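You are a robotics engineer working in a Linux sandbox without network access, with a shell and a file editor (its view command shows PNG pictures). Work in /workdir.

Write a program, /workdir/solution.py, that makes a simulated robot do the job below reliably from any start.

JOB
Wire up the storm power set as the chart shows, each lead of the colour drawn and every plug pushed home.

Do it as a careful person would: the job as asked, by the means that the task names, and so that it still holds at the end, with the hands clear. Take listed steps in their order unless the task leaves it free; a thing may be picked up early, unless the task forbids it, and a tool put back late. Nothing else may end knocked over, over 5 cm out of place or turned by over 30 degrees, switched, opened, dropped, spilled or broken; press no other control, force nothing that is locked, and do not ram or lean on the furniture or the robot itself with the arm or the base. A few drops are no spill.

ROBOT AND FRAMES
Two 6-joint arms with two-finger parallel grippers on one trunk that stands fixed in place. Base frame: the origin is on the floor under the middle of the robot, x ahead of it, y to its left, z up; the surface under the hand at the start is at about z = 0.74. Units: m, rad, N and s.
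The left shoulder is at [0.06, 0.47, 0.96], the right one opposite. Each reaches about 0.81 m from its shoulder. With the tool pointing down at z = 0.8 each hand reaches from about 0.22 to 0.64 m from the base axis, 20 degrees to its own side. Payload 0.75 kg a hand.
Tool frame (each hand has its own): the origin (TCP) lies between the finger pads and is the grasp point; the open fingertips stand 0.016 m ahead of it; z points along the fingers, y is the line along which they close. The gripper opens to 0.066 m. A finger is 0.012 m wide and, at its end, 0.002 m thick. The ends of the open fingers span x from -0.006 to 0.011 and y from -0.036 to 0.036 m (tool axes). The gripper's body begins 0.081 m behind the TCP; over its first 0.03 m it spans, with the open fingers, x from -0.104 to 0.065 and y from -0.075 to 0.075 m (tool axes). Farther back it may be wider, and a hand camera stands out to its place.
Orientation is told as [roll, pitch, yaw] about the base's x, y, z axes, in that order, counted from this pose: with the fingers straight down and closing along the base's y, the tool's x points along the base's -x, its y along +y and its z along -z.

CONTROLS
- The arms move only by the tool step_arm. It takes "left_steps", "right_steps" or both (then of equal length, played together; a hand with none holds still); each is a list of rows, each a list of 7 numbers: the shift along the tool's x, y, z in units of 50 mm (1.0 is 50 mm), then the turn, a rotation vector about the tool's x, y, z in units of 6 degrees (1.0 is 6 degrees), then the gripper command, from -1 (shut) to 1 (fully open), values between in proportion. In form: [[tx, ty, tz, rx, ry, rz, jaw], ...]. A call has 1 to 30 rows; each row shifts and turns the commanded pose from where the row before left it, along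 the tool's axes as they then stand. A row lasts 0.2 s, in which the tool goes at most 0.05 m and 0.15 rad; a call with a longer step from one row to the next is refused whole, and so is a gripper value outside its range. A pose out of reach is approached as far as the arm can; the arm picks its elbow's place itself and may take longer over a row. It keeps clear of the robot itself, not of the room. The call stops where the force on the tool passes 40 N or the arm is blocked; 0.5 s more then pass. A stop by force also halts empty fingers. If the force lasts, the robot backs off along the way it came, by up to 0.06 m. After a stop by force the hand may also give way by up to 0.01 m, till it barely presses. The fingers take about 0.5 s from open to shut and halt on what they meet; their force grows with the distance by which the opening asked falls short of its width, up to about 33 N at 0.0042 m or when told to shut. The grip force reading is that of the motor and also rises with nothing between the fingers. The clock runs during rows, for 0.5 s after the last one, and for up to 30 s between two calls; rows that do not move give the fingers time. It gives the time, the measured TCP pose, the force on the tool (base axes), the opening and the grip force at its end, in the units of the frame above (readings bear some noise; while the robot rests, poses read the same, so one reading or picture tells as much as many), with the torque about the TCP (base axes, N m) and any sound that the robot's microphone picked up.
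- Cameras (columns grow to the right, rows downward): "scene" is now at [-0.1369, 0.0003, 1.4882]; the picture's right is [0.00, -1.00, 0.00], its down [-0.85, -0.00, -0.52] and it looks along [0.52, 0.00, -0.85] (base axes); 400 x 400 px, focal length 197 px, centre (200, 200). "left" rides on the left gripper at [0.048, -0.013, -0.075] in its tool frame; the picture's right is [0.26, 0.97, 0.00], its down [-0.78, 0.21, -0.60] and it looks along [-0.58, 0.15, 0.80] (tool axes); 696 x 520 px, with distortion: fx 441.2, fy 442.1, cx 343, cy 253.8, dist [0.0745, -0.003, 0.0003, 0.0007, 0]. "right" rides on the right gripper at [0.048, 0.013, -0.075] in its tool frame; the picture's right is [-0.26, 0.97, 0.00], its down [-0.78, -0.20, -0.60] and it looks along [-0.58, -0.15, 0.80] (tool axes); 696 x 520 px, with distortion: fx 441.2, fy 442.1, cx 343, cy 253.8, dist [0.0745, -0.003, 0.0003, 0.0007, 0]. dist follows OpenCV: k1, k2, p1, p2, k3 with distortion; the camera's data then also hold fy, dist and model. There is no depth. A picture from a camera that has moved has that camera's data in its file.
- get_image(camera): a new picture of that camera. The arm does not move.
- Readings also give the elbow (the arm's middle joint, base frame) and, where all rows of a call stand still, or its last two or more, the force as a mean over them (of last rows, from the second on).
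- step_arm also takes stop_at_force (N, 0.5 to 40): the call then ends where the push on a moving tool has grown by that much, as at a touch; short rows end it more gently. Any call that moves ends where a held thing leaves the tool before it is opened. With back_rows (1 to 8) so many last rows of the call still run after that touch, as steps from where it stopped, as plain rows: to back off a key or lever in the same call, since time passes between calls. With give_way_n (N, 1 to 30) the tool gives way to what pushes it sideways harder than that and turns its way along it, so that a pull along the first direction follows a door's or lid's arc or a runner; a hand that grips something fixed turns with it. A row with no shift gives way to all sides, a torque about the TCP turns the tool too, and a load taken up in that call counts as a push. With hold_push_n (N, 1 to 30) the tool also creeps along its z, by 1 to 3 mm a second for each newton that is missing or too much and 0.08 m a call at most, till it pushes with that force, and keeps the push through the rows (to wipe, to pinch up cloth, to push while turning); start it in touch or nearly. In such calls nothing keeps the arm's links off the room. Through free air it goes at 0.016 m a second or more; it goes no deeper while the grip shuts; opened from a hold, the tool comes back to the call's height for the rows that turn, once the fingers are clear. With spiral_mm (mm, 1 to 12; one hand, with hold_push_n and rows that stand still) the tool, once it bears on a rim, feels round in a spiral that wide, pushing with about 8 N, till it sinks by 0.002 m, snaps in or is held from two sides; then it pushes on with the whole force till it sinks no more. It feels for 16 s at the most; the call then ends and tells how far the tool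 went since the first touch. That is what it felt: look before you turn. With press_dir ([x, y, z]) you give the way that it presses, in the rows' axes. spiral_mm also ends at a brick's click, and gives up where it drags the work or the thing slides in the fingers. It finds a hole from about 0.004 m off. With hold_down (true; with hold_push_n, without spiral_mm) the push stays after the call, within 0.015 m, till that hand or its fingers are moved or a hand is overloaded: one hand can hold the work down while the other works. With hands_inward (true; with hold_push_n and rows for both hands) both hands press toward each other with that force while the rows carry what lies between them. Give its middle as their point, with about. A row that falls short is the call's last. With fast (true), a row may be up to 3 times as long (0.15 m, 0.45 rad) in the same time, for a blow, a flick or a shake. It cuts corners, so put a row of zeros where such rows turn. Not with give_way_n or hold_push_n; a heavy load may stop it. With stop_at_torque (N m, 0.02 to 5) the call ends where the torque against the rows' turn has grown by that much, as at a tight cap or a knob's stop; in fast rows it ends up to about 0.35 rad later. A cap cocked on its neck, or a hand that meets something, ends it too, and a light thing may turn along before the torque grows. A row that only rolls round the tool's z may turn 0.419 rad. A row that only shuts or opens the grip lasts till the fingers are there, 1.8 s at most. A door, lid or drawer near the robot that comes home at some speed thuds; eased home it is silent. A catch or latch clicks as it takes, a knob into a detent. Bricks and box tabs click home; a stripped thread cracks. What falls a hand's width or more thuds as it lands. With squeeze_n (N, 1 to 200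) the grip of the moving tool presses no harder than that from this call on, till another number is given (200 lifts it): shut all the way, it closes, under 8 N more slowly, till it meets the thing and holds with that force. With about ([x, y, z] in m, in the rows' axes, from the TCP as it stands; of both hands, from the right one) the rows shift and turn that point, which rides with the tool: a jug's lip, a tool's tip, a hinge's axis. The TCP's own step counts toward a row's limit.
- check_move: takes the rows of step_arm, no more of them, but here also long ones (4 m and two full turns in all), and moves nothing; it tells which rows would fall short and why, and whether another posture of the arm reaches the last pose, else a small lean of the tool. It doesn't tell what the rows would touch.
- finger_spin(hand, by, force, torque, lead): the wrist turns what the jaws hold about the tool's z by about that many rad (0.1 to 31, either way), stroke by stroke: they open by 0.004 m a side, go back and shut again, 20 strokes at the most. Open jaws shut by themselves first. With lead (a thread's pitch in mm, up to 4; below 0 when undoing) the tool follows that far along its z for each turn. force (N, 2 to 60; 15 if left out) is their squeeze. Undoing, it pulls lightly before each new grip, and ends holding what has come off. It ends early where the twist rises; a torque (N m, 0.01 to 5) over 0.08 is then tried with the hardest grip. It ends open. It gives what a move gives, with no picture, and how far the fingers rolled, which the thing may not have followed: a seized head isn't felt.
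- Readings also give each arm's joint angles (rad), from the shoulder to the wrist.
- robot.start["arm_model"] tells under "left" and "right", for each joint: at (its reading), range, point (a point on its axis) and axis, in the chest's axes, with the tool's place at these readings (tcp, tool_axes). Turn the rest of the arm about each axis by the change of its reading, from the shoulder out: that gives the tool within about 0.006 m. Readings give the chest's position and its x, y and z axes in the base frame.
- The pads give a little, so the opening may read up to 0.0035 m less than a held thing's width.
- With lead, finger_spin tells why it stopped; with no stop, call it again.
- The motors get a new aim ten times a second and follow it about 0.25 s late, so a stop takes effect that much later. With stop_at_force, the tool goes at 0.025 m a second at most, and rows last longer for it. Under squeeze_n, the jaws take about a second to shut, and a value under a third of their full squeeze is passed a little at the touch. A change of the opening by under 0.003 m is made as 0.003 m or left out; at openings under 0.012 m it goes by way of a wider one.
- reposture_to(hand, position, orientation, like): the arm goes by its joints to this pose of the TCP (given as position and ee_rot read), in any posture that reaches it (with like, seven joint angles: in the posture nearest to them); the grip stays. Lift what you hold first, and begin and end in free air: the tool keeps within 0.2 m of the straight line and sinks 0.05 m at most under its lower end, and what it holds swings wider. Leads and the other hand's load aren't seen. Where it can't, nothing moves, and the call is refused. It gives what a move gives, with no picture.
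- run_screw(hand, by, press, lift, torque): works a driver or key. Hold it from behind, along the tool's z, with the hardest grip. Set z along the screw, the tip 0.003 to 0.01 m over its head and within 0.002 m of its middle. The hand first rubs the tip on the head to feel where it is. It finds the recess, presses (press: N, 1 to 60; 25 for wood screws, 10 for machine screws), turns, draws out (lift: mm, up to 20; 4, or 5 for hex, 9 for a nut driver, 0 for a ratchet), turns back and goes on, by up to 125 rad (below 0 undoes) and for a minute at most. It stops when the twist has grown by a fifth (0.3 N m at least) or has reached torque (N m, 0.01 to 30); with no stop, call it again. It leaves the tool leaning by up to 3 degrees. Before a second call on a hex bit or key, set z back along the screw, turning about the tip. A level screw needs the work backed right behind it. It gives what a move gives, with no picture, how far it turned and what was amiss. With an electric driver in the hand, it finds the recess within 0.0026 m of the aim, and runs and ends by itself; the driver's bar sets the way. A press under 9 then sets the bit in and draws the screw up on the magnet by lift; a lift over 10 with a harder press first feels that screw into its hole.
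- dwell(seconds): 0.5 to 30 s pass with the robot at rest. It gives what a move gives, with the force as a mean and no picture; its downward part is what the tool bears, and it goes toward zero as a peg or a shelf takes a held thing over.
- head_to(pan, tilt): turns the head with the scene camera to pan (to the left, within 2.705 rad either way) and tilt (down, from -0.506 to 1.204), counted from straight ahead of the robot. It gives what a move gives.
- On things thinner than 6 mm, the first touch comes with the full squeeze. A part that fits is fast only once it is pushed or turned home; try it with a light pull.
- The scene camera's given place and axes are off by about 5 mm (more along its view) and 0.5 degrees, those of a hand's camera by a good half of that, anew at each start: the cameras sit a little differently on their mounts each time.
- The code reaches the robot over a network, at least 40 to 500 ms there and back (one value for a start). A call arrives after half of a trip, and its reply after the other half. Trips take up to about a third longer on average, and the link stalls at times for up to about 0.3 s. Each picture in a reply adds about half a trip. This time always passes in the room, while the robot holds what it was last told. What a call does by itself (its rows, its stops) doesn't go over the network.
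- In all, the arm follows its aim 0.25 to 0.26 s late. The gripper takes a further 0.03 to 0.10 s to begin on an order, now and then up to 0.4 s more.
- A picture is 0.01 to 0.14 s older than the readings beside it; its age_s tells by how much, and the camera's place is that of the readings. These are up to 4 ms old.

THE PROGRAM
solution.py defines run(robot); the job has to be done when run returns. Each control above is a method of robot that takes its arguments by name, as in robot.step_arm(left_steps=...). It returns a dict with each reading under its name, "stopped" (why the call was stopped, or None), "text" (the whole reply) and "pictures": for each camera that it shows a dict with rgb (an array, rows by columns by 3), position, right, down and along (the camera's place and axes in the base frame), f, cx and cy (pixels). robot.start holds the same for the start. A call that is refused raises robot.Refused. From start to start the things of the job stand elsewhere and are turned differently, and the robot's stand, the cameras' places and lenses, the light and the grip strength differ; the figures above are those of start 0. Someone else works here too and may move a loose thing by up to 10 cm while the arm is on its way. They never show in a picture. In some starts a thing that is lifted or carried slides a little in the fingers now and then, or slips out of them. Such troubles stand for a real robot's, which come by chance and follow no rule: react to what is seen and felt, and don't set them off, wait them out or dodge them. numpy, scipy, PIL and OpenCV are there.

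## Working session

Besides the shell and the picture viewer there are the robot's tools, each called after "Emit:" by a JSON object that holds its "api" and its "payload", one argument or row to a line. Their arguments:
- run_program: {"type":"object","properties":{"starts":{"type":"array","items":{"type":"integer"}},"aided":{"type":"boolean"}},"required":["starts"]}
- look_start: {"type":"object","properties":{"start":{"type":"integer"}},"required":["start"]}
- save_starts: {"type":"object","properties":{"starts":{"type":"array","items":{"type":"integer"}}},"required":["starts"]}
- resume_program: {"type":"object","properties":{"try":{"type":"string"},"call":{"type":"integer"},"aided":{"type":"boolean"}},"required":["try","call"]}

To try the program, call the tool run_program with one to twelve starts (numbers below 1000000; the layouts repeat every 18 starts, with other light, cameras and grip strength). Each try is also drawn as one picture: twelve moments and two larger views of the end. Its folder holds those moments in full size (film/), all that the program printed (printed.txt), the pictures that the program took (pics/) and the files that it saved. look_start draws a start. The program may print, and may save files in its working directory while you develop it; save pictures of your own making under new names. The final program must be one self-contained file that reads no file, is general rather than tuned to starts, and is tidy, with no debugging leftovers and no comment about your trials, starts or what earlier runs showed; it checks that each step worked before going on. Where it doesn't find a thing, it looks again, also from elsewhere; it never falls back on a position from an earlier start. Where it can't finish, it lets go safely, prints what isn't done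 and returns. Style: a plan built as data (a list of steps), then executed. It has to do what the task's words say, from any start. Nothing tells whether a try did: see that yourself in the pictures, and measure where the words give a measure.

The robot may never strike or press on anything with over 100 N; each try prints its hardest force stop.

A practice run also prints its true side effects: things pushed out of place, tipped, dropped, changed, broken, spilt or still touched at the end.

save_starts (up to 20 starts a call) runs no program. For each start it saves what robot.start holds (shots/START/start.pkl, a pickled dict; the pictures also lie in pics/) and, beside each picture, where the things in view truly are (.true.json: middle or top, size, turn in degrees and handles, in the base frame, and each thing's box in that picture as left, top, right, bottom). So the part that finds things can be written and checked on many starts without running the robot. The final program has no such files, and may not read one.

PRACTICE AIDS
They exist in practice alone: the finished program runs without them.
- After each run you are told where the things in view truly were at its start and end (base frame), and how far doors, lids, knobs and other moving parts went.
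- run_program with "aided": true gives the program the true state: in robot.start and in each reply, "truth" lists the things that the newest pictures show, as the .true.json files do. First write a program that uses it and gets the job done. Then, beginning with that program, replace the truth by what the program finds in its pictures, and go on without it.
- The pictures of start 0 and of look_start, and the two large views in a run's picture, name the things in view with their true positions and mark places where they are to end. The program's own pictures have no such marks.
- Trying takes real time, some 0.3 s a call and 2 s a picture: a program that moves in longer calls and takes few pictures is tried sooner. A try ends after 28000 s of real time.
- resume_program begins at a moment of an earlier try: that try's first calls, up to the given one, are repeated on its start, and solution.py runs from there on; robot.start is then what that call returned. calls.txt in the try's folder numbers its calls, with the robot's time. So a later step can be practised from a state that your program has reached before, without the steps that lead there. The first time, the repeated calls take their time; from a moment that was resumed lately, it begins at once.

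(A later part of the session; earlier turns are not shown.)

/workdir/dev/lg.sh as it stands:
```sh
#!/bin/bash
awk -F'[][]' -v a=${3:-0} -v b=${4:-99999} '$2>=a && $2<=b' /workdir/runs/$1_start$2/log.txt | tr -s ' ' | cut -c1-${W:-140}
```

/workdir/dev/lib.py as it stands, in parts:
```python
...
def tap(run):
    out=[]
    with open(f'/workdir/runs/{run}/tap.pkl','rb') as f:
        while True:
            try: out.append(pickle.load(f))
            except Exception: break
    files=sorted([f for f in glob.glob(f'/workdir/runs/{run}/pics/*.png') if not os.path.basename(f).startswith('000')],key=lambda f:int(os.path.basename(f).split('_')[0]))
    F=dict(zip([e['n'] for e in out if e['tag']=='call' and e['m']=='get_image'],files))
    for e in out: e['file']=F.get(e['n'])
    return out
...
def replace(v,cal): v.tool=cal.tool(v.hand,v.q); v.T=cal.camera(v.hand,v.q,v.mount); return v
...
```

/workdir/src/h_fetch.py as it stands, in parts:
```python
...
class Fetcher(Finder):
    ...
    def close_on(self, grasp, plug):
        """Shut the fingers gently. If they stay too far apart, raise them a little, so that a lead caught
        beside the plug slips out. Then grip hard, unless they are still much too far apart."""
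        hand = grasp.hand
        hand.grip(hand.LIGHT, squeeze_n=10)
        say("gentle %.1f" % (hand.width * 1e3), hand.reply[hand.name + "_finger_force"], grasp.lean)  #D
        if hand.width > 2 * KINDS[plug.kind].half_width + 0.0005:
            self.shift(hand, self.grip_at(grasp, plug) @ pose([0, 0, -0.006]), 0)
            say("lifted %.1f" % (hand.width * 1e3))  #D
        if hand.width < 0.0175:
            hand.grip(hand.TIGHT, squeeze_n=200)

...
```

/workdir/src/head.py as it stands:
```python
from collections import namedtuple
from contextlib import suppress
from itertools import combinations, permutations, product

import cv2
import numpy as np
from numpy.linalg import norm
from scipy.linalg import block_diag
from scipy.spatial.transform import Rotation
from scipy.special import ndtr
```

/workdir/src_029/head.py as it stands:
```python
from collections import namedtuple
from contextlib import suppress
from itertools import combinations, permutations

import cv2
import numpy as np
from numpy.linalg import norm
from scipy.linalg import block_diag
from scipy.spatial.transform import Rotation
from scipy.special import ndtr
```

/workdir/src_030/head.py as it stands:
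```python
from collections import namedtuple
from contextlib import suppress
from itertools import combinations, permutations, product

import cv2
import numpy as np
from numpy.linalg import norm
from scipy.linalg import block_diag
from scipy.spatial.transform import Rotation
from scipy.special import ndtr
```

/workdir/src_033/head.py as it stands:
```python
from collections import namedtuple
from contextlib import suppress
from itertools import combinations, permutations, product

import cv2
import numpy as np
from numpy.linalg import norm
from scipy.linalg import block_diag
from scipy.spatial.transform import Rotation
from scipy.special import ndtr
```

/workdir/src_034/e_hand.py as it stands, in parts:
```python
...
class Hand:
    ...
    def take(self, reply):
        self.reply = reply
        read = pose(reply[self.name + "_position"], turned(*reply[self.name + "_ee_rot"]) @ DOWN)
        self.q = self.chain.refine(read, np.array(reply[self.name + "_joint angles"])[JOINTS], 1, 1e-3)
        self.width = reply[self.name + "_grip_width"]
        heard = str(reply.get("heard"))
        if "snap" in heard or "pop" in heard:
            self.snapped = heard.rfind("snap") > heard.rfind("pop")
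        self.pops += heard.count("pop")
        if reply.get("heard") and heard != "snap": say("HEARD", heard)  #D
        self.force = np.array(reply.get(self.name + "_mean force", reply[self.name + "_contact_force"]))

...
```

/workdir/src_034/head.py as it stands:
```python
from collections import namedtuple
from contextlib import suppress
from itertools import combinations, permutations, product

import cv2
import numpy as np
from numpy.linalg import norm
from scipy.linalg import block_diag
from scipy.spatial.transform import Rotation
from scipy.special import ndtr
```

Emit:
{"api": "run_program", "payload": {
  "starts": [234,235,237,238,240,241,242,244,246,248,249,250],
  "aided": true
}}

```text
start 234: the program ran to its end; ended at 1012 s after 529 calls; force stops 0; side effects: none; picture: runs/037_start234/film.png
truly, at the start (base frame, m): red lead middle [0.294, 0.379, 0.742]; red plug middle [0.364, 0.257, 0.746], turned -160.0 degrees; red plug middle [0.319, 0.241, 0.746], turned -160.0 degrees; green lead middle [0.433, -0.106, 0.746]; green plug middle [0.434, 0.009, 0.746], turned -13.0 degrees; green plug middle [0.481, -0.002, 0.746], turned -13.0 degrees; black lead middle [0.476, 0.289, 0.742]; black plug middle [0.473, 0.145, 0.746], turned 159.0 degrees; black plug middle [0.428, 0.163, 0.746], turned 159.0 degrees; red lead middle [0.52, -0.404, 0.742]; red plug middle [0.479, -0.285, 0.746], turned 30.0 degrees; red plug middle [0.521, -0.26, 0.746], turned 30.0 degrees; white lead middle [0.4, -0.034, 0.742]; white plug middle [0.463, -0.133, 0.746], turned -159.0 degrees; white plug middle [0.418, -0.15, 0.746], turned -160.0 degrees; black lead middle [0.352, -0.366, 0.742]
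truly, at the end (base frame, m): red lead middle [0.424, 0.257, 0.758]; red plug middle [0.534, 0.405, 0.78], turned -90.0 degrees; green lead middle [0.43, -0.124, 0.763]; black lead middle [0.454, 0.248, 0.761]; black plug middle [0.533, 0.365, 0.78], turned -90.0 degrees; red lead middle [0.452, -0.251, 0.762]; white lead middle [0.48, 0.135, 0.763]; black lead middle [0.423, -0.26, 0.762]
All twelve plugs are home.

start 235: the program ran to its end; ended at 764 s after 427 calls; force stops 0; side effects: none; picture: runs/037_start235/film.png
truly, at the start (base frame, m): red lead middle [0.257, 0.387, 0.742]; green lead middle [0.297, -0.097, 0.742]; black lead middle [0.393, 0.376, 0.742]; black plug middle [0.419, 0.238, 0.746], turned -179.0 degrees; black plug middle [0.371, 0.237, 0.746], turned -179.0 degrees; red lead middle [0.398, -0.321, 0.742]; red plug middle [0.391, -0.182, 0.746], turned -7.0 degrees; red plug middle [0.438, -0.187, 0.746], turned -7.0 degrees; white lead middle [0.454, 0.128, 0.742]; white plug middle [0.444, 0.009, 0.746], turned 158.0 degrees; white plug middle [0.399, 0.027, 0.746], turned 158.0 degrees; black lead middle [0.239, -0.284, 0.742]; wiring chart middle [0.724, -0.111, 0.918], turned -75.0 degrees
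truly, at the end (base frame, m): red lead middle [0.378, 0.261, 0.76]; red plug middle [0.484, 0.405, 0.78], turned -90.0 degrees; green lead middle [0.378, -0.125, 0.761]; black lead middle [0.381, 0.227, 0.762]; black plug middle [0.484, 0.365, 0.78], turned -90.0 degrees; red lead middle [0.378, -0.216, 0.759]; white lead middle [0.419, 0.117, 0.764]; black lead middle [0.373, -0.253, 0.758]
All twelve plugs are home.

start 237: the program ran to its end; ended at 1011 s after 488 calls; force stops 0; side effects: none; picture: runs/037_start237/film.png
truly, at the start (base frame, m): red lead middle [0.242, 0.313, 0.742]; red plug middle [0.297, 0.185, 0.746], turned -167.0 degrees; green lead middle [0.286, -0.044, 0.742]; black lead middle [0.331, 0.302, 0.742]; black plug middle [0.39, 0.175, 0.746], turned -165.0 degrees; black plug middle [0.343, 0.163, 0.746], turned -165.0 degrees; red lead middle [0.461, -0.455, 0.742]; red plug middle [0.418, -0.336, 0.746], turned 29.0 degrees; white lead middle [0.404, -0.037, 0.742]; white plug middle [0.449, -0.146, 0.746], turned -169.0 degrees; white plug middle [0.402, -0.154, 0.746], turned -169.0 degrees; black lead middle [0.328, -0.44, 0.742]; black plug middle [0.289, -0.306, 0.746], turned 6.0 degrees; black plug middle [0.337, -0.3, 0.746], turned 6.0 degrees; wiring chart middle [0.723, 0.01, 0.918], turned -97.0 degrees
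truly, at the end (base frame, m): red lead middle [0.374, 0.206, 0.758]; red plug middle [0.484, 0.355, 0.78], turned -90.0 degrees; green lead middle [0.377, -0.171, 0.76]; black lead middle [0.382, 0.19, 0.758]; black plug middle [0.483, 0.315, 0.78], turned -90.0 degrees; red lead middle [0.412, -0.281, 0.763]; white lead middle [0.413, 0.072, 0.77]; black lead middle [0.373, -0.303, 0.76]
All twelve plugs are home.

start 238: the program ran to its end; ended at 940 s after 508 calls; force stops 0; side effects: none; picture: runs/037_start238/film.png
truly, at the start (base frame, m): red lead middle [0.31, 0.305, 0.742]; red plug middle [0.336, 0.167, 0.746], turned -179.0 degrees; red plug middle [0.288, 0.167, 0.746], turned -179.0 degrees; green lead middle [0.367, -0.073, 0.742]; green plug middle [0.334, 0.039, 0.746], turned 5.0 degrees; green plug middle [0.382, 0.043, 0.746], turned 5.0 degrees; black lead middle [0.485, 0.256, 0.742]; black plug middle [0.497, 0.116, 0.746], turned 175.0 degrees; black plug middle [0.449, 0.12, 0.746], turned 175.0 degrees; red lead middle [0.438, -0.387, 0.742]; red plug middle [0.405, -0.251, 0.746], turned 4.0 degrees; red plug middle [0.453, -0.248, 0.746], turned 4.0 degrees; white lead middle [0.429, -0.01, 0.742]; white plug middle [0.459, -0.121, 0.746], turned -173.0 degrees; white plug middle [0.411, -0.127, 0.746], turned -173.0 degrees; black lead middle [0.309, -0.407, 0.742]
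truly, at the end (base frame, m): red lead middle [0.423, 0.203, 0.757]; red plug middle [0.533, 0.355, 0.78], turned -90.0 degrees; green lead middle [0.427, -0.17, 0.76]; black lead middle [0.443, 0.197, 0.764]; black plug middle [0.533, 0.315, 0.78], turned -90.0 degrees; red lead middle [0.429, -0.284, 0.758]; white lead middle [0.427, 0.074, 0.761]; black lead middle [0.421, -0.304, 0.76]; black plug middle [0.533, -0.455, 0.78], turned -90.0 degrees
All twelve plugs are home.

start 240: the program ran to its end; ended at 960 s after 553 calls; force stops 0; side effects: none; picture: runs/037_start240/film.png
truly, at the start (base frame, m): red lead middle [0.252, 0.21, 0.743]; green lead middle [0.303, -0.244, 0.758]; green plug middle [0.372, -0.155, 0.746], turned -3.0 degrees; black lead middle [0.306, 0.139, 0.742]; black plug middle [0.395, 0.03, 0.746], turned -150.0 degrees; black plug middle [0.353, 0.007, 0.746], turned -151.0 degrees; red lead middle [0.437, -0.495, 0.742]; red plug middle [0.367, -0.381, 0.746], turned 33.0 degrees; red plug middle [0.408, -0.355, 0.746], turned 33.0 degrees; white lead middle [0.438, -0.145, 0.742]; white plug middle [0.428, -0.262, 0.746], turned 163.0 degrees; white plug middle [0.382, -0.247, 0.746], turned 163.0 degrees; black lead middle [0.267, -0.452, 0.742]; black plug middle [0.312, -0.32, 0.746], turned -9.0 degrees
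truly, at the end (base frame, m): red lead middle [0.375, 0.103, 0.757]; red plug middle [0.484, 0.255, 0.78], turned -90.0 degrees; green lead middle [0.384, -0.254, 0.771]; black lead middle [0.379, 0.086, 0.757]; black plug middle [0.483, 0.215, 0.78], turned -90.0 degrees; red lead middle [0.388, -0.393, 0.76]; red plug middle [0.484, -0.515, 0.78], turned -90.0 degrees; white lead middle [0.453, -0.013, 0.769]; black lead middle [0.373, -0.408, 0.759]; black plug middle [0.484, -0.555, 0.78], turned -90.0 degrees
All twelve plugs are home.

start 241: the program ran to its end; ended at 833 s after 448 calls; force stops 0; side effects: none; picture: runs/037_start241/film.png
truly, at the start (base frame, m): red lead middle [0.351, 0.31, 0.742]; red plug middle [0.363, 0.17, 0.746], turned 175.0 degrees; red plug middle [0.315, 0.174, 0.746], turned 175.0 degrees; green lead middle [0.287, -0.149, 0.742]; green plug middle [0.303, -0.033, 0.746], turned -20.0 degrees; green plug middle [0.348, -0.05, 0.746], turned -20.0 degrees; black lead middle [0.479, 0.287, 0.742]; black plug middle [0.469, 0.147, 0.746], turned 166.0 degrees; black plug middle [0.422, 0.159, 0.746], turned 166.0 degrees; red lead middle [0.476, -0.31, 0.742]; red plug middle [0.436, -0.181, 0.746], turned 17.0 degrees; red plug middle [0.482, -0.167, 0.746], turned 17.0 degrees; white lead middle [0.509, 0.03, 0.742]; white plug middle [0.496, -0.09, 0.746], turned 149.0 degrees; white plug middle [0.455, -0.064, 0.746], turned 149.0 degrees; black lead middle [0.36, -0.38, 0.742]
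truly, at the end (base frame, m): red lead middle [0.423, 0.253, 0.758]; red plug middle [0.533, 0.405, 0.78], turned -90.0 degrees; green lead middle [0.428, -0.117, 0.76]; black lead middle [0.465, 0.231, 0.76]; black plug middle [0.534, 0.365, 0.78], turned -90.0 degrees; red lead middle [0.451, -0.25, 0.759]; white lead middle [0.465, 0.114, 0.769]; black lead middle [0.423, -0.255, 0.758]
All twelve plugs are home.

start 242: the program ran to its end; ended at 1212 s after 568 calls; force stops 2, the hardest at 50 N; side effects: none; picture: runs/037_start242/film.png
truly, at the start (base frame, m): red lead middle [0.363, 0.342, 0.742]; red plug middle [0.322, 0.208, 0.746], turned 153.0 degrees; red plug middle [0.279, 0.23, 0.746], turned 153.0 degrees; green lead middle [0.316, 0.024, 0.742]; green plug middle [0.329, 0.141, 0.746], turned 5.0 degrees; black lead middle [0.446, 0.295, 0.742]; black plug middle [0.433, 0.155, 0.746], turned 157.0 degrees; black plug middle [0.388, 0.174, 0.746], turned 157.0 degrees; red lead middle [0.336, -0.36, 0.743]; red plug middle [0.397, -0.231, 0.746], turned -32.0 degrees; red plug middle [0.433, -0.263, 0.746], turned -31.0 degrees; white lead middle [0.407, 0.031, 0.742]; white plug middle [0.438, -0.082, 0.746], turned -176.0 degrees; white plug middle [0.39, -0.085, 0.746], turned -177.0 degrees; black lead middle [0.289, -0.42, 0.743]; black plug middle [0.281, -0.283, 0.746], turned -6.0 degrees
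truly, at the end (base frame, m): red lead middle [0.393, 0.206, 0.759]; red plug middle [0.483, 0.355, 0.78], turned -90.0 degrees; green lead middle [0.383, -0.193, 0.763]; black lead middle [0.409, 0.202, 0.761]; black plug middle [0.483, 0.315, 0.78], turned -90.0 degrees; red lead middle [0.377, -0.266, 0.755]; white lead middle [0.408, 0.064, 0.767]; black lead middle [0.381, -0.302, 0.759]; black plug middle [0.484, -0.455, 0.78], turned -90.0 degrees
All twelve plugs are home.

start 244: the program ran to its end; ended at 1476 s after 777 calls; force stops 0; side effects: none; picture: runs/037_start244/film.png
truly, at the start (base frame, m): red lead middle [0.321, 0.278, 0.743]; red plug middle [0.295, 0.143, 0.746], turned 168.0 degrees; red plug middle [0.253, 0.155, 0.746], turned 159.0 degrees; green lead middle [0.325, -0.072, 0.742]; green plug middle [0.266, 0.029, 0.746], turned 19.0 degrees; green plug middle [0.311, 0.044, 0.746], turned 19.0 degrees; black lead middle [0.373, 0.226, 0.743]; black plug middle [0.414, 0.094, 0.746], turned -173.0 degrees; black plug middle [0.368, 0.085, 0.747], turned -175.0 degrees; red lead middle [0.36, -0.386, 0.743]; red plug middle [0.406, -0.254, 0.746], turned -26.0 degrees; red plug middle [0.449, -0.276, 0.746], turned -28.0 degrees; white lead middle [0.366, 0.021, 0.743]; white plug middle [0.388, -0.095, 0.746], turned 179.0 degrees; white plug middle [0.339, -0.093, 0.747], turned 179.0 degrees; black lead middle [0.28, -0.498, 0.743]
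truly, at the end (base frame, m): red lead middle [0.386, 0.167, 0.753]; red plug middle [0.484, 0.305, 0.78], turned -90.0 degrees; green lead middle [0.388, -0.194, 0.766]; black lead middle [0.421, 0.149, 0.773]; black plug middle [0.483, 0.265, 0.78], turned -90.0 degrees; red lead middle [0.374, -0.317, 0.753]; red plug middle [0.483, -0.465, 0.78], turned -90.0 degrees; white lead middle [0.408, 0.016, 0.767]; black lead middle [0.402, -0.353, 0.76]; black plug middle [0.484, -0.505, 0.78], turned -90.0 degrees
Step connect failed: the white plug is hemmed in
All twelve plugs are home.

start 246: the program ran to its end; ended at 809 s after 455 calls; force stops 0; side effects: none; picture: runs/037_start246/film.png
truly, at the start (base frame, m): red lead middle [0.288, 0.216, 0.742]; red plug middle [0.343, 0.087, 0.746], turned -167.0 degrees; green lead middle [0.365, -0.155, 0.742]; green plug middle [0.358, -0.038, 0.746], turned 15.0 degrees; black lead middle [0.367, 0.248, 0.742]; black plug middle [0.461, 0.144, 0.746], turned -147.0 degrees; black plug middle [0.421, 0.119, 0.746], turned -147.0 degrees; red lead middle [0.435, -0.474, 0.742]; red plug middle [0.409, -0.336, 0.746], turned 1.0 degrees; white lead middle [0.436, -0.106, 0.742]; white plug middle [0.482, -0.214, 0.746], turned -169.0 degrees; white plug middle [0.435, -0.223, 0.746], turned -169.0 degrees; black lead middle [0.306, -0.394, 0.742]; black plug middle [0.291, -0.255, 0.746], turned -4.0 degrees; black plug middle [0.339, -0.258, 0.746], turned -4.0 degrees
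truly, at the end (base frame, m): red lead middle [0.427, 0.155, 0.755]; red plug middle [0.534, 0.305, 0.78], turned -90.0 degrees; green lead middle [0.427, -0.222, 0.762]; black lead middle [0.424, 0.111, 0.756]; black plug middle [0.534, 0.265, 0.78], turned -90.0 degrees; red lead middle [0.424, -0.314, 0.757]; red plug middle [0.534, -0.465, 0.78], turned -90.0 degrees; white lead middle [0.454, 0.031, 0.77]; black lead middle [0.423, -0.353, 0.758]; black plug middle [0.534, -0.505, 0.78], turned -90.0 degrees
All twelve plugs are home.

start 248: the program ran to its end; ended at 1501 s after 828 calls; force stops 1, the hardest at 40 N; side effects: none; picture: runs/037_start248/film.png
truly, at the start (base frame, m): red lead middle [0.324, 0.218, 0.742]; red plug middle [0.352, 0.08, 0.746], turned -178.0 degrees; red plug middle [0.304, 0.079, 0.746], turned -178.0 degrees; green lead middle [0.307, -0.151, 0.742]; green plug middle [0.295, -0.034, 0.746], turned -6.0 degrees; green plug middle [0.343, -0.04, 0.746], turned -6.0 degrees; black lead middle [0.492, 0.181, 0.742]; black plug middle [0.498, 0.038, 0.746], turned 162.0 degrees; black plug middle [0.453, 0.053, 0.746], turned 162.0 degrees; red lead middle [0.43, -0.395, 0.742]; red plug middle [0.394, -0.259, 0.746], turned 5.0 degrees; red plug middle [0.442, -0.255, 0.746], turned 5.0 degrees; white lead middle [0.414, -0.01, 0.742]; white plug middle [0.486, -0.103, 0.746], turned -154.0 degrees; white plug middle [0.442, -0.124, 0.746], turned -154.0 degrees; black lead middle [0.307, -0.447, 0.742]
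truly, at the end (base frame, m): red lead middle [0.425, 0.155, 0.758]; green lead middle [0.427, -0.218, 0.759]; black lead middle [0.399, 0.312, 0.748]; black plug middle [0.534, 0.265, 0.78], turned -91.0 degrees; black plug middle [0.47, 0.218, 0.747], turned -96.0 degrees; red lead middle [0.431, -0.321, 0.76]; red plug middle [0.534, -0.465, 0.78], turned -90.0 degrees; white lead middle [0.427, 0.018, 0.761]; black lead middle [0.423, -0.353, 0.759]; black plug middle [0.534, -0.505, 0.78], turned -90.0 degrees
Step connect failed: the black plug is held back on its way to solar -
Step connect failed: 
Step review failed: 
Step connect failed: 
Step review failed: 
Step connect failed: 
Step review failed: 
Step connect failed: 
Step review failed: 
Step stand_clear failed: 
Not done: no plug is home in solar -, SUN-.

start 249: the program ran to its end; ended at 951 s after 503 calls; force stops 0; side effects: none; picture: runs/037_start249/film.png
truly, at the start (base frame, m): red lead middle [0.339, 0.24, 0.742]; red plug middle [0.353, 0.102, 0.746], turned 180.0 degrees; red plug middle [0.304, 0.103, 0.746], turned 175.0 degrees; green lead middle [0.347, -0.225, 0.742]; green plug middle [0.314, -0.142, 0.746], turned 27.0 degrees; green plug middle [0.357, -0.12, 0.746], turned 27.0 degrees; black lead middle [0.405, 0.246, 0.744]; black plug middle [0.494, 0.137, 0.746], turned -153.0 degrees; black plug middle [0.452, 0.114, 0.746], turned -155.0 degrees; red lead middle [0.516, -0.424, 0.742]; red plug middle [0.463, -0.311, 0.746], turned 38.0 degrees; red plug middle [0.5, -0.282, 0.746], turned 38.0 degrees; white lead middle [0.508, -0.085, 0.742]; white plug middle [0.509, -0.203, 0.746], turned 165.0 degrees; white plug middle [0.463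, -0.191, 0.746], turned 165.0 degrees; black lead middle [0.343, -0.433, 0.742]
truly, at the end (base frame, m): red lead middle [0.426, 0.152, 0.755]; red plug middle [0.534, 0.305, 0.78], turned -90.0 degrees; green lead middle [0.435, -0.205, 0.759]; black lead middle [0.433, 0.138, 0.755]; black plug middle [0.533, 0.265, 0.78], turned -90.0 degrees; red lead middle [0.472, -0.322, 0.761]; red plug middle [0.533, -0.465, 0.78], turned -90.0 degrees; white lead middle [0.45, 0.026, 0.765]; black lead middle [0.422, -0.352, 0.759]; black plug middle [0.533, -0.505, 0.78], turned -90.0 degrees
All twelve plugs are home.

start 250: the program ran to its end; ended at 1170 s after 637 calls; force stops 1, the hardest at 40 N; side effects: none; picture: runs/037_start250/film.png
truly, at the start (base frame, m): red lead middle [0.267, 0.188, 0.74]; green lead middle [0.344, -0.21, 0.742]; green plug middle [0.369, -0.095, 0.746], turned -1.0 degrees; black lead middle [0.497, 0.237, 0.742]; black plug middle [0.512, 0.095, 0.746], turned 165.0 degrees; black plug middle [0.466, 0.107, 0.746], turned 165.0 degrees; red lead middle [0.519, -0.378, 0.742]; red plug middle [0.479, -0.252, 0.746], turned 22.0 degrees; red plug middle [0.524, -0.234, 0.746], turned 22.0 degrees; white lead middle [0.482, 0.001, 0.742]; white plug middle [0.479, -0.116, 0.746], turned 166.0 degrees; white plug middle [0.432, -0.105, 0.746], turned 166.0 degrees; black lead middle [0.317, -0.458, 0.742]; black plug middle [0.314, -0.318, 0.746], turned -9.0 degrees; black plug middle [0.362, -0.325, 0.746], turned -9.0 degrees
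truly, at the end (base frame, m): red lead middle [0.426, 0.155, 0.756]; red plug middle [0.534, 0.305, 0.78], turned -90.0 degrees; green lead middle [0.427, -0.221, 0.761]; black lead middle [0.453, 0.104, 0.761]; black plug middle [0.533, 0.265, 0.78], turned -90.0 degrees; red lead middle [0.424, -0.322, 0.758]; red plug middle [0.533, -0.465, 0.78], turned -90.0 degrees; white lead middle [0.459, 0.029, 0.771]; black lead middle [0.438, -0.354, 0.767]; black plug middle [0.534, -0.505, 0.78], turned -90.0 degrees
All twelve plugs are home.
```

```bash
cd /workdir; python3 dev/sm.py 037 2>&1 | cut -c1-1500
```

```text
== 234 
  SUN-@126 [solar -] [SUN-]
  SUN+@237 [solar +] [SUN+]
  LAMP@326 lay [lamp] gone220 s2 lay [LAMP]
  BAT+@548 lay [battery +] [BAT+]
  FAN@699 HEMMED364 TUG372 s1 [fan] s1 [FAN]
  BAT-@870 [battery -] [BAT-]
  REVIEW@1008 
  END [] 1011.8
== 235 
  SUN-@124 [solar -] [SUN-]
  SUN+@230 [solar +] [SUN+]
  LAMP@337 [lamp] [LAMP]
  BAT+@436 [battery +] [BAT+]
  BAT-@537 [battery -] [BAT-]
  FAN@636 [fan] [FAN]
  REVIEW@761 
  END [] 764.4
== 237 
  SUN-@124 [solar -] [SUN-]
  SUN+@235 [solar +] [SUN+]
  LAMP@345 lay [lamp] gone217 [LAMP]
  BAT+@528 lay miss292 [battery +] gone312 [BAT+]
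  FAN@709 [fan] gone376 s1 [FAN]
  BAT-@843 [battery -] REACH443 [BAT-]
  REVIEW@1007 
  END [] 1011.1
== 238 
  SUN-@117 [solar -] gone76 s1 [SUN-]
  SUN+@243 UNSOUND127 lay [solar +] [SUN+]
  LAMP@384 lay [lamp] lay [LAMP]
  BAT+@570 [battery +] gone331 s1 [BAT+]
  FAN@677 [fan] [FAN]
  BAT-@783 [battery -] [BAT-]
  REVIEW@936 
  END [] 940.0
== 240 
  SUN-@112 [solar -] [SUN-]
  SUN+@216 [solar +] [SUN+]
  LAMP@314 [lamp] lay lay TROUBLE the white plug keeps rolling onto its side240 TUG246 s1 [LAMP]
  BAT+@531 [battery +] [BAT+]
  BAT-@627 [battery -] [BAT-]
  FAN@736 [fan] [FAN]
  REVIEW@847 again(SUN-)502 POP522 [SUN-]
  REVIEW@956 
  END [] 960.2
== 241 
  SUN-@126 [solar -] gone73 s1 [SUN-]
  SUN+@243 [solar +] [SUN+]
  LAMP@331 lay [lamp] [LAMP]
  BAT+@483 [battery +] gone278 s1 [BAT+]
  FAN@596 [fan] [FAN]
  BAT-@695 [battery -] [BAT-]
  REVIEW@829 
  END [] 832.9
== 242 
  SUN-@115 [solar -] [SUN-]
  LAMP@241 [lamp] [LAMP]
  BAT+@354 [battery +] [BAT+]
  FAN@460 STOP241 lay [fan] gone284 s1 [FAN]
  SUN+@668 STOP335 [solar +] [SUN+]
  BAT-@851 nogrip431 [battery -] [BAT-]
  REVIEW@1076 again(FAN)517 POP537 [FAN]
  REVIEW@1208 
  END [] 1212.2
== 244 
  SUN-@109 [solar -] [SUN-]
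  SUN+@211 [solar +] [SUN+]
  BAT+@301 [battery +] [BAT+]
  FAN@390 [fan] gone253 s1 [FAN]
  LAMP@502 lay [LAMP] gone347 HEMMED349 TUG356 gone371 s1 HEMMED373 TUG379 s1 REACH394 TUG400 POP412 EMPTY LAMP s1 HEMMED427 TUG435 s1 [LAMP] s1 HEMMED482 TUG490 POP500 EMPTY LAMP s1 HEMMED518 HEMMED518
  BAT-@1004 miss557 [battery -] [BAT-]
  LAMP@1168 HEMMED614 TUG623 POP637 s1 [LAMP] EMPTY FAN [lamp]
  FAN@1377 s2 [FAN]
  REVIEW@1473 
  END [] 1476.3
== 246 
  SUN-@113 [solar -] [SUN-]
  SUN+@215 [solar +] [SUN+]
  LAMP@303 lay [lamp] gone223 s1 [LAMP]
  BAT+@486 [battery +] gone290 s1 [BAT+]
  BAT-@590 [battery -] [BAT-]
  FAN@684 [fan] [FAN]
  REVIEW@804 
  END [] 808.5
== 248 
  SUN-@112 miss80 miss95 NOGO96 gone102 s1 HELDBACK120 lay HELDBACK149 lay HELDBACK178 lay HEMMED186 TUG192 s3 HELDBACK232 lay s3 HELDBACK266 HELDBACK266 lay
  SUN+@525 [solar +] [SUN+]
  LAMP@614 lay [lamp] [LAMP]
  BAT+@762 [battery +] lay [BAT+]
  FAN@888 [fan] [FAN]
  BAT-@988 [battery -] [BAT-]
  REVIEW@1087 again(solar -)626 slip633
  SUN-@1130 s6 gone652 s6 HELDBACK684 lay HELDBACK710 lay HELDBACK739 lay HEMMED747 TUG753 s1 HELDBACK789 lay s1 HELDBACK819 lay
  REVIEW@1500 
  END ['solar -', 'SUN-'] 1500.9
== 249 
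  SUN-@113 [solar -] [SUN-]
  SUN+@218 [solar +] [SUN+]
  LAMP@320 lay UNSOUND201 lay [LAMP] [lamp]
  BAT+@547 lay [battery +] gone329 [BAT+]
  BAT-@700 [battery -] [BAT-]
  FAN@810 [fan] [FAN]
  REVIEW@947 
  END [] 951.3
== 250 
  SUN-@116 lay miss83 miss91 miss99 miss107 miss115 miss123 NOGO124 lay miss156 miss164 miss173 [solar -] [SUN-]
  SUN+@415 [solar +] [SUN+]
  LAMP@509 lay [lamp] [LAMP]
  BAT+@677 lay [battery +] [BAT+]
  FAN@820 [fan] [FAN]
  BAT-@933 [battery -] miss579 STOP580 lay [BAT-]
  REVIEW@1165 
  END [] 1169.6
```

```bash
cd /workdir; W=170 dev/lg.sh 037 248 55 125
```

```text
[56] at -42.0 [-41.82 -1.75 0.22] [-4.4 2.4 1.7]
[58] held 0.82 [-0.73 0.12 0.48] [ 1.41 -1.47 -0.2 ] w 11.9
[58] socket 0.96 [-0.59 -0.1 0.72] [0.15 0.02 0.1 ]
[58] at -29.0 [-28.56 -0.75 -0.59] [-5.6 2.2 1.7]
[60] held 0.81 [ 0.55 -0.1 -0.33] [ 1.7 -0.04 -0.27] w 11.9
[60] socket 0.94 [ 0.75 -0.08 -0.33] [0.15 0.02 0.12]
[60] at -17.0 [-17.36 -0.68 0.56] [-5.4 2.1 0.8]
[61] at -10.0 [-10.18 0.17 0.12] [-2.8 1.4 0.3]
[62] at -4.0 [-3.58 0.57 0.7 ] [-5.5 2.5 0.3]
[62] enter [-3.58 0.57 0.2 ] [0. 0.]
[63] push 2 [0.83 1.96 1.39] [ 0.04 -0. 0.04] [-6.57 2.53 1.1 ] False
[64] push 2 [1.99 0.83 0.21] [-0.07 0.17 -0.09] [-7.45 1.84 0.77] False
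[65] push 2 [ 3.53 0.33 -0.32] [-0.08 0.06 -0.09] [-6.72 1.85 0.55] False
[66] push 2 [ 5.75 -0. -0.44] [ 0.03 0.29 -0.03] [-10.08 2.72 2.21] False
[67] push 2 [ 6.41 0.08 -0.54] [ 0.03 0.47 -0.03] [-12.23 3.26 2.94] False
[68] push 5 [ 9.36 -0.18 -0.14] [0.02 0.29 0.02] [-8.47 1.46 0.61] False
[69] push 10 [10.96 0.15 -0.24] [0.02 0.29 0.02] [-13.12 0.61 0.52] False
[70] push 15 [11.85 0.01 -0.23] [0.02 0.29 0.14] [-17.69 1.23 -0.05] False
[71] push 19 [12.71 0.16 0.14] [-0.08 0.18 0.12] [-21.61 1.27 0.14] False
[72] push 23 [13.06 0.2 0.27] [0.03 0.29 0.14] [-26.15 1.16 -0.41] False
[73] push 26 [14.31 0.27 0.54] [0.03 0.18 0.25] [-27.81 2.05 -0.13] False
[74] push 29 [15.2 0.3 0.84] [0.03 0.17 0.13] [-26.01 -0.57 -1.26] False
[75] push 26 [16.34 0.21 2.21] [0.03 0.06 0.13] [-27.07 1.24 1.45] False
[76] push 26 [16.73 0.21 -0.69] [0.03 0.06 0.13] [-27.12 0.23 -1.92] False
[77] push 26 [16.74 -1.67 1.01] [0.03 0.06 0.02] [-25.43 -1.16 -1.21] False
[78] push 26 [18.34 1.96 1.01] [0.09 0.06 0.03] [-27.77 2.44 -0.32] False
[79] push 32 [22.24 0.2 2.19] [ 0.03 -0.23 0.13] [-27.13 -0.65 -2.87] False
[80] MISSED solar -
[83] held 0.86 [-9.47 -0.32 -3.63] [-1.58 4.29 -0.2 ] w 11.9
[83] socket 0.95 [-0. -0.19 0.68] [0.17 0.02 0.13]
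[83] at -17.0 [-27.54 0.71 -2.26] [-6.1 2.2 0.9]
[84] at -10.0 [-9.35 -0.67 3.08] [-5.4 2.1 1.3]
[85] at -4.0 [-3.52 -0.24 1.93] [-5.8 2.7 0.7]
[85] enter [-3.52 -0.24 0.23] [0. 0.]
[86] push 2 [0.84 1.06 1.31] [-0.01 -0.23 0.19] [-7.05 2.6 1.61] False
[87] push 2 [ 1.7 0.21 -0.83] [-0.01 -0.12 0.08] [-6.99 1.87 1.19] False
[88] push 5 [ 4.87 -0.13 -0.64] [-0.01 -0.07 -0.21] [-8.84 1.9 -0.63] False
[89] push 5 [ 9.14 -0.19 -0.67] [-0.02 0.05 -0.11] [-10.64 2.92 0.76] False
[90] push 10 [10.54 0.09 0.09] [ 0.09 0.05 -0.09] [-17.62 2.91 1.76] False
[91] push 15 [10.65 0.09 -0. ] [ 0.09 0.06 -0.09] [-21. 1.78 1.7 ] False
[92] push 19 [10.8 0.08 -0.04] [-0.02 0.17 0. ] [-22.05 1.14 3.08] False
[93] push 23 [12.5 0.11 0.07] [-0.12 -0.06 -0.08] [-23.93 0.75 0.96] False
[95] MISSED solar -
[96] TROUBLE the plug doesn't go into solar -
[100] choose [('0.94 0.2', 'banana', array([-92., 154.]), 'solar -')]
[100] ===== solar -
[102] TROUBLE the black plug isn't where it was
[104] search ('SUN-', 'solar -') 0 0 ['0.92', '0.58']
[104] choose [('0.92 0.2', 'banana', array([-83., 214.]), 'solar -')]
[104] ===== solar -
[106] near left [0.35 0.1 0. ] banana 0.72 moved 4 turn 0.01 [-83.44 217.5 -31.61] -108.0
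[106] crowded False 0 0.0 0.0
[111] lower [0.55 0.96 0.59] [-6.3 4.9 3.4]
[111] down [0.55 0.96 0.59 4.22 2.31 1.91] [-6.3 4.9 3.4]
[112] gentle 12.3 9.2 0.1
[113] width 11.9 ['banana'] 28.2
[115] held 0.82 [-0.77 -2.06 0.51] [ 0.94 -0.3 0.08] w 11.9
[115] for solar - cost 0.00 roll 0.00
[117] at -42.0 [-41.56 1.3 1.86] [-7.6 2.6 3.9]
[119] held 0.83 [-0.37 0.27 2.36] [ 1.11 -5.16 0.05] w 11.9
[119] socket 0.55 [-5.05 -0.56 1.84] [0.26 0.04 0.12]
[119] socket 0.40 [-21.36 -3.15 6.86] [0.39 0.07 0.18]
[119] socket 0.72 [-31.76 -3.05 14.21] [0.67 0.08 0.3 ]
[119] socket 0.48 [-8.84 -1.47 2.25] [0.47 0.07 0.22]
[119] socket 0.46 [-4.98 -0.98 0.75] [0.36 0.06 0.17]
[119] socket 0.06 [ 3.54 0.28 -5.47] [2.58 0.28 1.24]
[119] socket 0.74 [-28.02 -2.75 13.21] [0.64 0.07 0.28]
[119] at -29.0 [-34.38 -2.9 0.85] [-15.8 3.8 6.7]
[120] at -17.0 [-30.35 -5.15 -9.1 ] [-22.4 2.8 3. ]
[120] TROUBLE the black plug is held back on its way to solar -
[120] lay down [-80. 360. -33.5] -1.0 (0.35, 0, 0.0)
[125] lower [-1.52 -0.62 1.89] [-7.8 4.1 10.5]
```

```bash
cd /workdir; W=170 dev/lg.sh 037 248 610 655
```

```text
[610] push 19 [16.62 -0.37 -0.15] [0.14 0.04 0.01] [-15.2 -0.12 -2.29] True
[613] in BAT-
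[613] ##### review () 1087.2
[615] examine battery + 0.71 x -0.8 yaw 0
[615] examine battery - 0.65 x 0.2 yaw -1
[617] examine fan 0.71 x -0.1 yaw 1
[619] examine BAT+ 0.71 x -0.8 yaw -0
[619] examine FAN 0.75 x -0.8 yaw 2
[619] examine BAT- 0.66 x -0.7 yaw 1
[622] examine SUN+ 0.73 x -1.1 yaw -1
[622] examine LAMP 0.80 x 0.1 yaw 0
[624] examine lamp 0.74 x -0.0 yaw -1
[626] examine solar - 0.67 x -0.6 yaw -1
[626] examine solar + 0.69 x -0.0 yaw -0
[626] ===== again solar - 0 True
[631] lower [-2.53 -0.25 0.06] [1.3 0.1 2.6]
[633] width 5.5
[633] TROUBLE the black plug slipped out of the fingers
[635] ##### connect (Lead(colour='black', ends=('SUN-', 'solar -'), side=1),) 1130.2
[637] search ('SUN-', 'solar -') 0 0 ['0.59', '0.58']
[639] search ('SUN-', 'solar -') 0 0.15 ['0.59', '0.58']
[641] search ('SUN-', 'solar -') 0 -0.15 ['0.59', '0.59']
[643] search ('SUN-', 'solar -') 0 0.3 ['0.59', '0.59']
[646] search ('SUN-', 'solar -') 0 -0.3 ['0.59', '0.59']
[649] search ('SUN-', 'solar -') 0.7 0 ['0.59', '0.59']
[649] choose [('0.59 0.5', 'banana', array([ 55., 563.]), 'solar -'), ('0.59 4.0', 'banana', array([ 48., 484.]), 'SUN-')]
[649] ===== solar -
[652] TROUBLE the black plug isn't where it was
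[654] search ('SUN-', 'solar -') 0 0 ['0.59', '0.58']
```

```bash
cd /workdir/dev; cat > t91.py <<'E'
from lib import *
import sys
run=sys.argv[1].replace('s','_start'); a,b=int(sys.argv[2]),int(sys.argv[3]); hand=sys.argv[4]; col=sys.argv[5]
for e in tap(run):
    if e['tag']=='call' and a<=e['n']<=b:
        r=e['reply']
        if e['m']=='get_image':
            print(e['n'],'img',[(np.round(t.get('middle',t.get('top')),4).tolist(),t.get('turn')) for t in r.get('truth',[]) if t['name']==col+' plug'])
        else: print(e['n'],e['m'],r.get('clock'),r.get(hand+'_position'),r.get(hand+'_grip_width'),r.get(hand+'_finger_force'),r.get(hand+'_contact_force'),r.get('heard'),r.get('stopped'))
E
python3 t91.py 037s248 56 120 left black
```

```text
56 step_arm 157.8 [0.4689, 0.263, 0.7993] 0.0119 29.6 [-4.4, 2.4, 1.7] None None
57 step_arm 159.0 [0.4822, 0.264, 0.7985] 0.0119 29.0 [-5.6, 2.2, 1.7] None NoneTraceback (most recent call last):
  File "/workdir/dev/t91.py", line 8, in <module>
    print(e['n'],'img',[(np.round(t.get('middle',t.get('top')),4).tolist(),t.get('turn')) for t in r.get('truth',[]) if t['name']==col+' plug'])
                         ~~~~~~~~^^^^^^^^^^^^^^^^^^^^^^^^^^^^^^^^
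    return _wrapfunc(a, 'round', decimals=decimals, out=out)
    return _wrapit(obj, method, *args, **kwds)
    result = getattr(arr, method)(*args, **kwds)
TypeError: unsupported operand type(s) for *: 'NoneType' and 'float'
```

```bash
cd /workdir/dev; cat v1.py; rm -f ../v/a.png; K=0.7 C=3 python3 v1.py 037s248:60,80,83,95,119,626
```

```text
# v1.py run:n,n,.. run:n.. -> montage of looks with found plugs
from lib import *
ims=[]; k=float(os.environ.get('K',0.62))
for a in sys.argv[1:]:
    run,ns=a.split(':'); run=run.replace('s','_start') if 'start' not in run else run; T,L=looks(run)
    for n in map(int,ns.split(',')):
        n=max(m for m in L if m<=n); v=getview(run,L[n]); im=v.rgb.copy()
        for e in T:
            if e['n']==n and e['tag']=='found':
                for p in e['plugs']: draw(im,v,Plug(*p))
                if 'wanted' in e: cv2.circle(im,tuple(map(int,v.project(middle(Plug(*e['wanted']))))),5,(255,0,255),-1)
        im=cv2.resize(im[::-1,::-1],None,fx=k,fy=k,interpolation=cv2.INTER_AREA); cv2.putText(im,'%s %d'%(run,n),(2,14),0,.5,(255,255,0)); ims.append(im)
show(ims,int(os.environ.get('C',3)))
```

```bash
cd /workdir/dev; cat t88.py; python3 - <<'E'
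from lib import *
for e in tap('037_start248'):
    if e['tag']=='call' and e['n']==58: print(e['reply']['truth'])
E
```

```text
from lib import *
import re
for run in sys.argv[1:]:
    run=run.replace('s','_start'); T=tap(run); cal=getcal(T)
    lines=open(f'/workdir/runs/{run}/log.txt').read().split('\n')
    i=[k for k,l in enumerate(lines) if '##### connect' in l and 'white' in l][0]; a=int(lines[i][1:lines[i].index(']')])
    ev={}
    for l in lines[i:]:
        m=re.match(r'\[(\d+)\]\s+(in \S+|lay down.*|width \S+|for .*)',l)
        if m: ev.setdefault(int(m[1]),[]).append(re.sub(r'\s+',' ',m[2])[:50])
    print('==',run); last=None
    for e in T:
        if e['tag']=='call' and a<=e['n']<a+int(os.environ.get('N',100)):
            if e['n'] in ev: print('     ',e['n'],ev[e['n']])
            if e['m']=='get_image':
                W=[t for t in e['reply'].get('truth',[]) if 'white' in str(t.get('name',t)) and 'plug' in str(t.get('name',t))]
                if last is None and W: print(W[0]); last=''
                s=' | '.join('%s z%.1f %s'%((carry(inverse(cal.row()),t['centre'])[:2]*1e3).round(),t['centre'][2]*1e3-740,t.get('yaw')) for t in W if t['centre'][2]<0.76)
                if s and s!=last: print(e['n'],s); last=s
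[{'name': 'red lead', 'centre': [0.324, 0.218, 0.742], 'corners': [[0.352, 0.105, 0.746], [0.339, 0.314, 0.742], [0.306, 0.311, 0.742], [0.304, 0.104, 0.746]], 'top_z': 0.746}, {'name': 'red plug', 'centre': [0.352, 0.08, 0.746], 'size': [0.013, 0.013, 0.054], 'yaw': -178.0, 'tilt': 90, 'foot_top_z': [0.74, 0.753]}, {'name': 'red plug', 'centre': [0.304, 0.079, 0.746], 'size': [0.013, 0.013, 0.054], 'yaw': -178.0, 'tilt': 90, 'foot_top_z': [0.74, 0.753]}, {'name': 'green lead', 'centre': [0.307, -0.151, 0.742], 'corners': [[0.341, -0.061, 0.746], [0.293, -0.056, 0.746], [0.282, -0.227, 0.742], [0.31, -0.231, 0.742]], 'top_z': 0.746}, {'name': 'green plug', 'centre': [0.295, -0.034, 0.746], 'size': [0.013, 0.013, 0.048], 'yaw': -6.0, 'tilt': 90, 'foot_top_z': [0.74, 0.753]}, {'name': 'black lead', 'centre': [0.471, 0.265, 0.748], 'corners': [[0.524, 0.326, 0.745], [0.421, 0.295, 0.745], [0.467, 0.128, 0.746], [0.467, 0.128, 0.746]], 'top_z': 0.778}, {'name': 'black plug', 'centre': [0.489, 0.264, 0.779], 'size': [0.013, 0.013, 0.054], 'yaw': -90.0, 'tilt': 91, 'foot_top_z': [0.772, 0.786]}, {'name': 'red lead', 'centre': [0.43, -0.395, 0.742], 'corners': [[0.454, -0.486, 0.742], [0.444, -0.28, 0.746], [0.396, -0.284, 0.746], [0.421, -0.492, 0.742]], 'top_z': 0.746}, {'name': 'red plug', 'centre': [0.394, -0.259, 0.746], 'size': [0.013, 0.013, 0.054], 'yaw': 5.0, 'tilt': 90, 'foot_top_z': [0.74, 0.753]}, {'name': 'white lead', 'centre': [0.414, -0.01, 0.742], 'corners': [[0.476, -0.084, 0.746], [0.396, 0.067, 0.742], [0.369, 0.056, 0.742], [0.433, -0.104, 0.746]], 'top_z': 0.746}, {'name': 'white plug', 'centre': [0.442, -0.124, 0.746], 'size': [0.016, 0.013, 0.047], 'yaw': -154.0, 'tilt': 90, 'foot_top_z': [0.74, 0.753]}, {'name': 'black lead', 'centre': [0.307, -0.447, 0.742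], 'corners': [[0.321, -0.545, 0.742], [0.33, -0.334, 0.746], [0.282, -0.334, 0.746], [0.289, -0.544, 0.742]], 'top_z': 0.746}, {'name': 'black plug', 'centre': [0.33, -0.309, 0.746], 'size': [0.013, 0.013, 0.054], 'yaw': 0.0, 'tilt': 90, 'foot_top_z': [0.74, 0.753]}]
```

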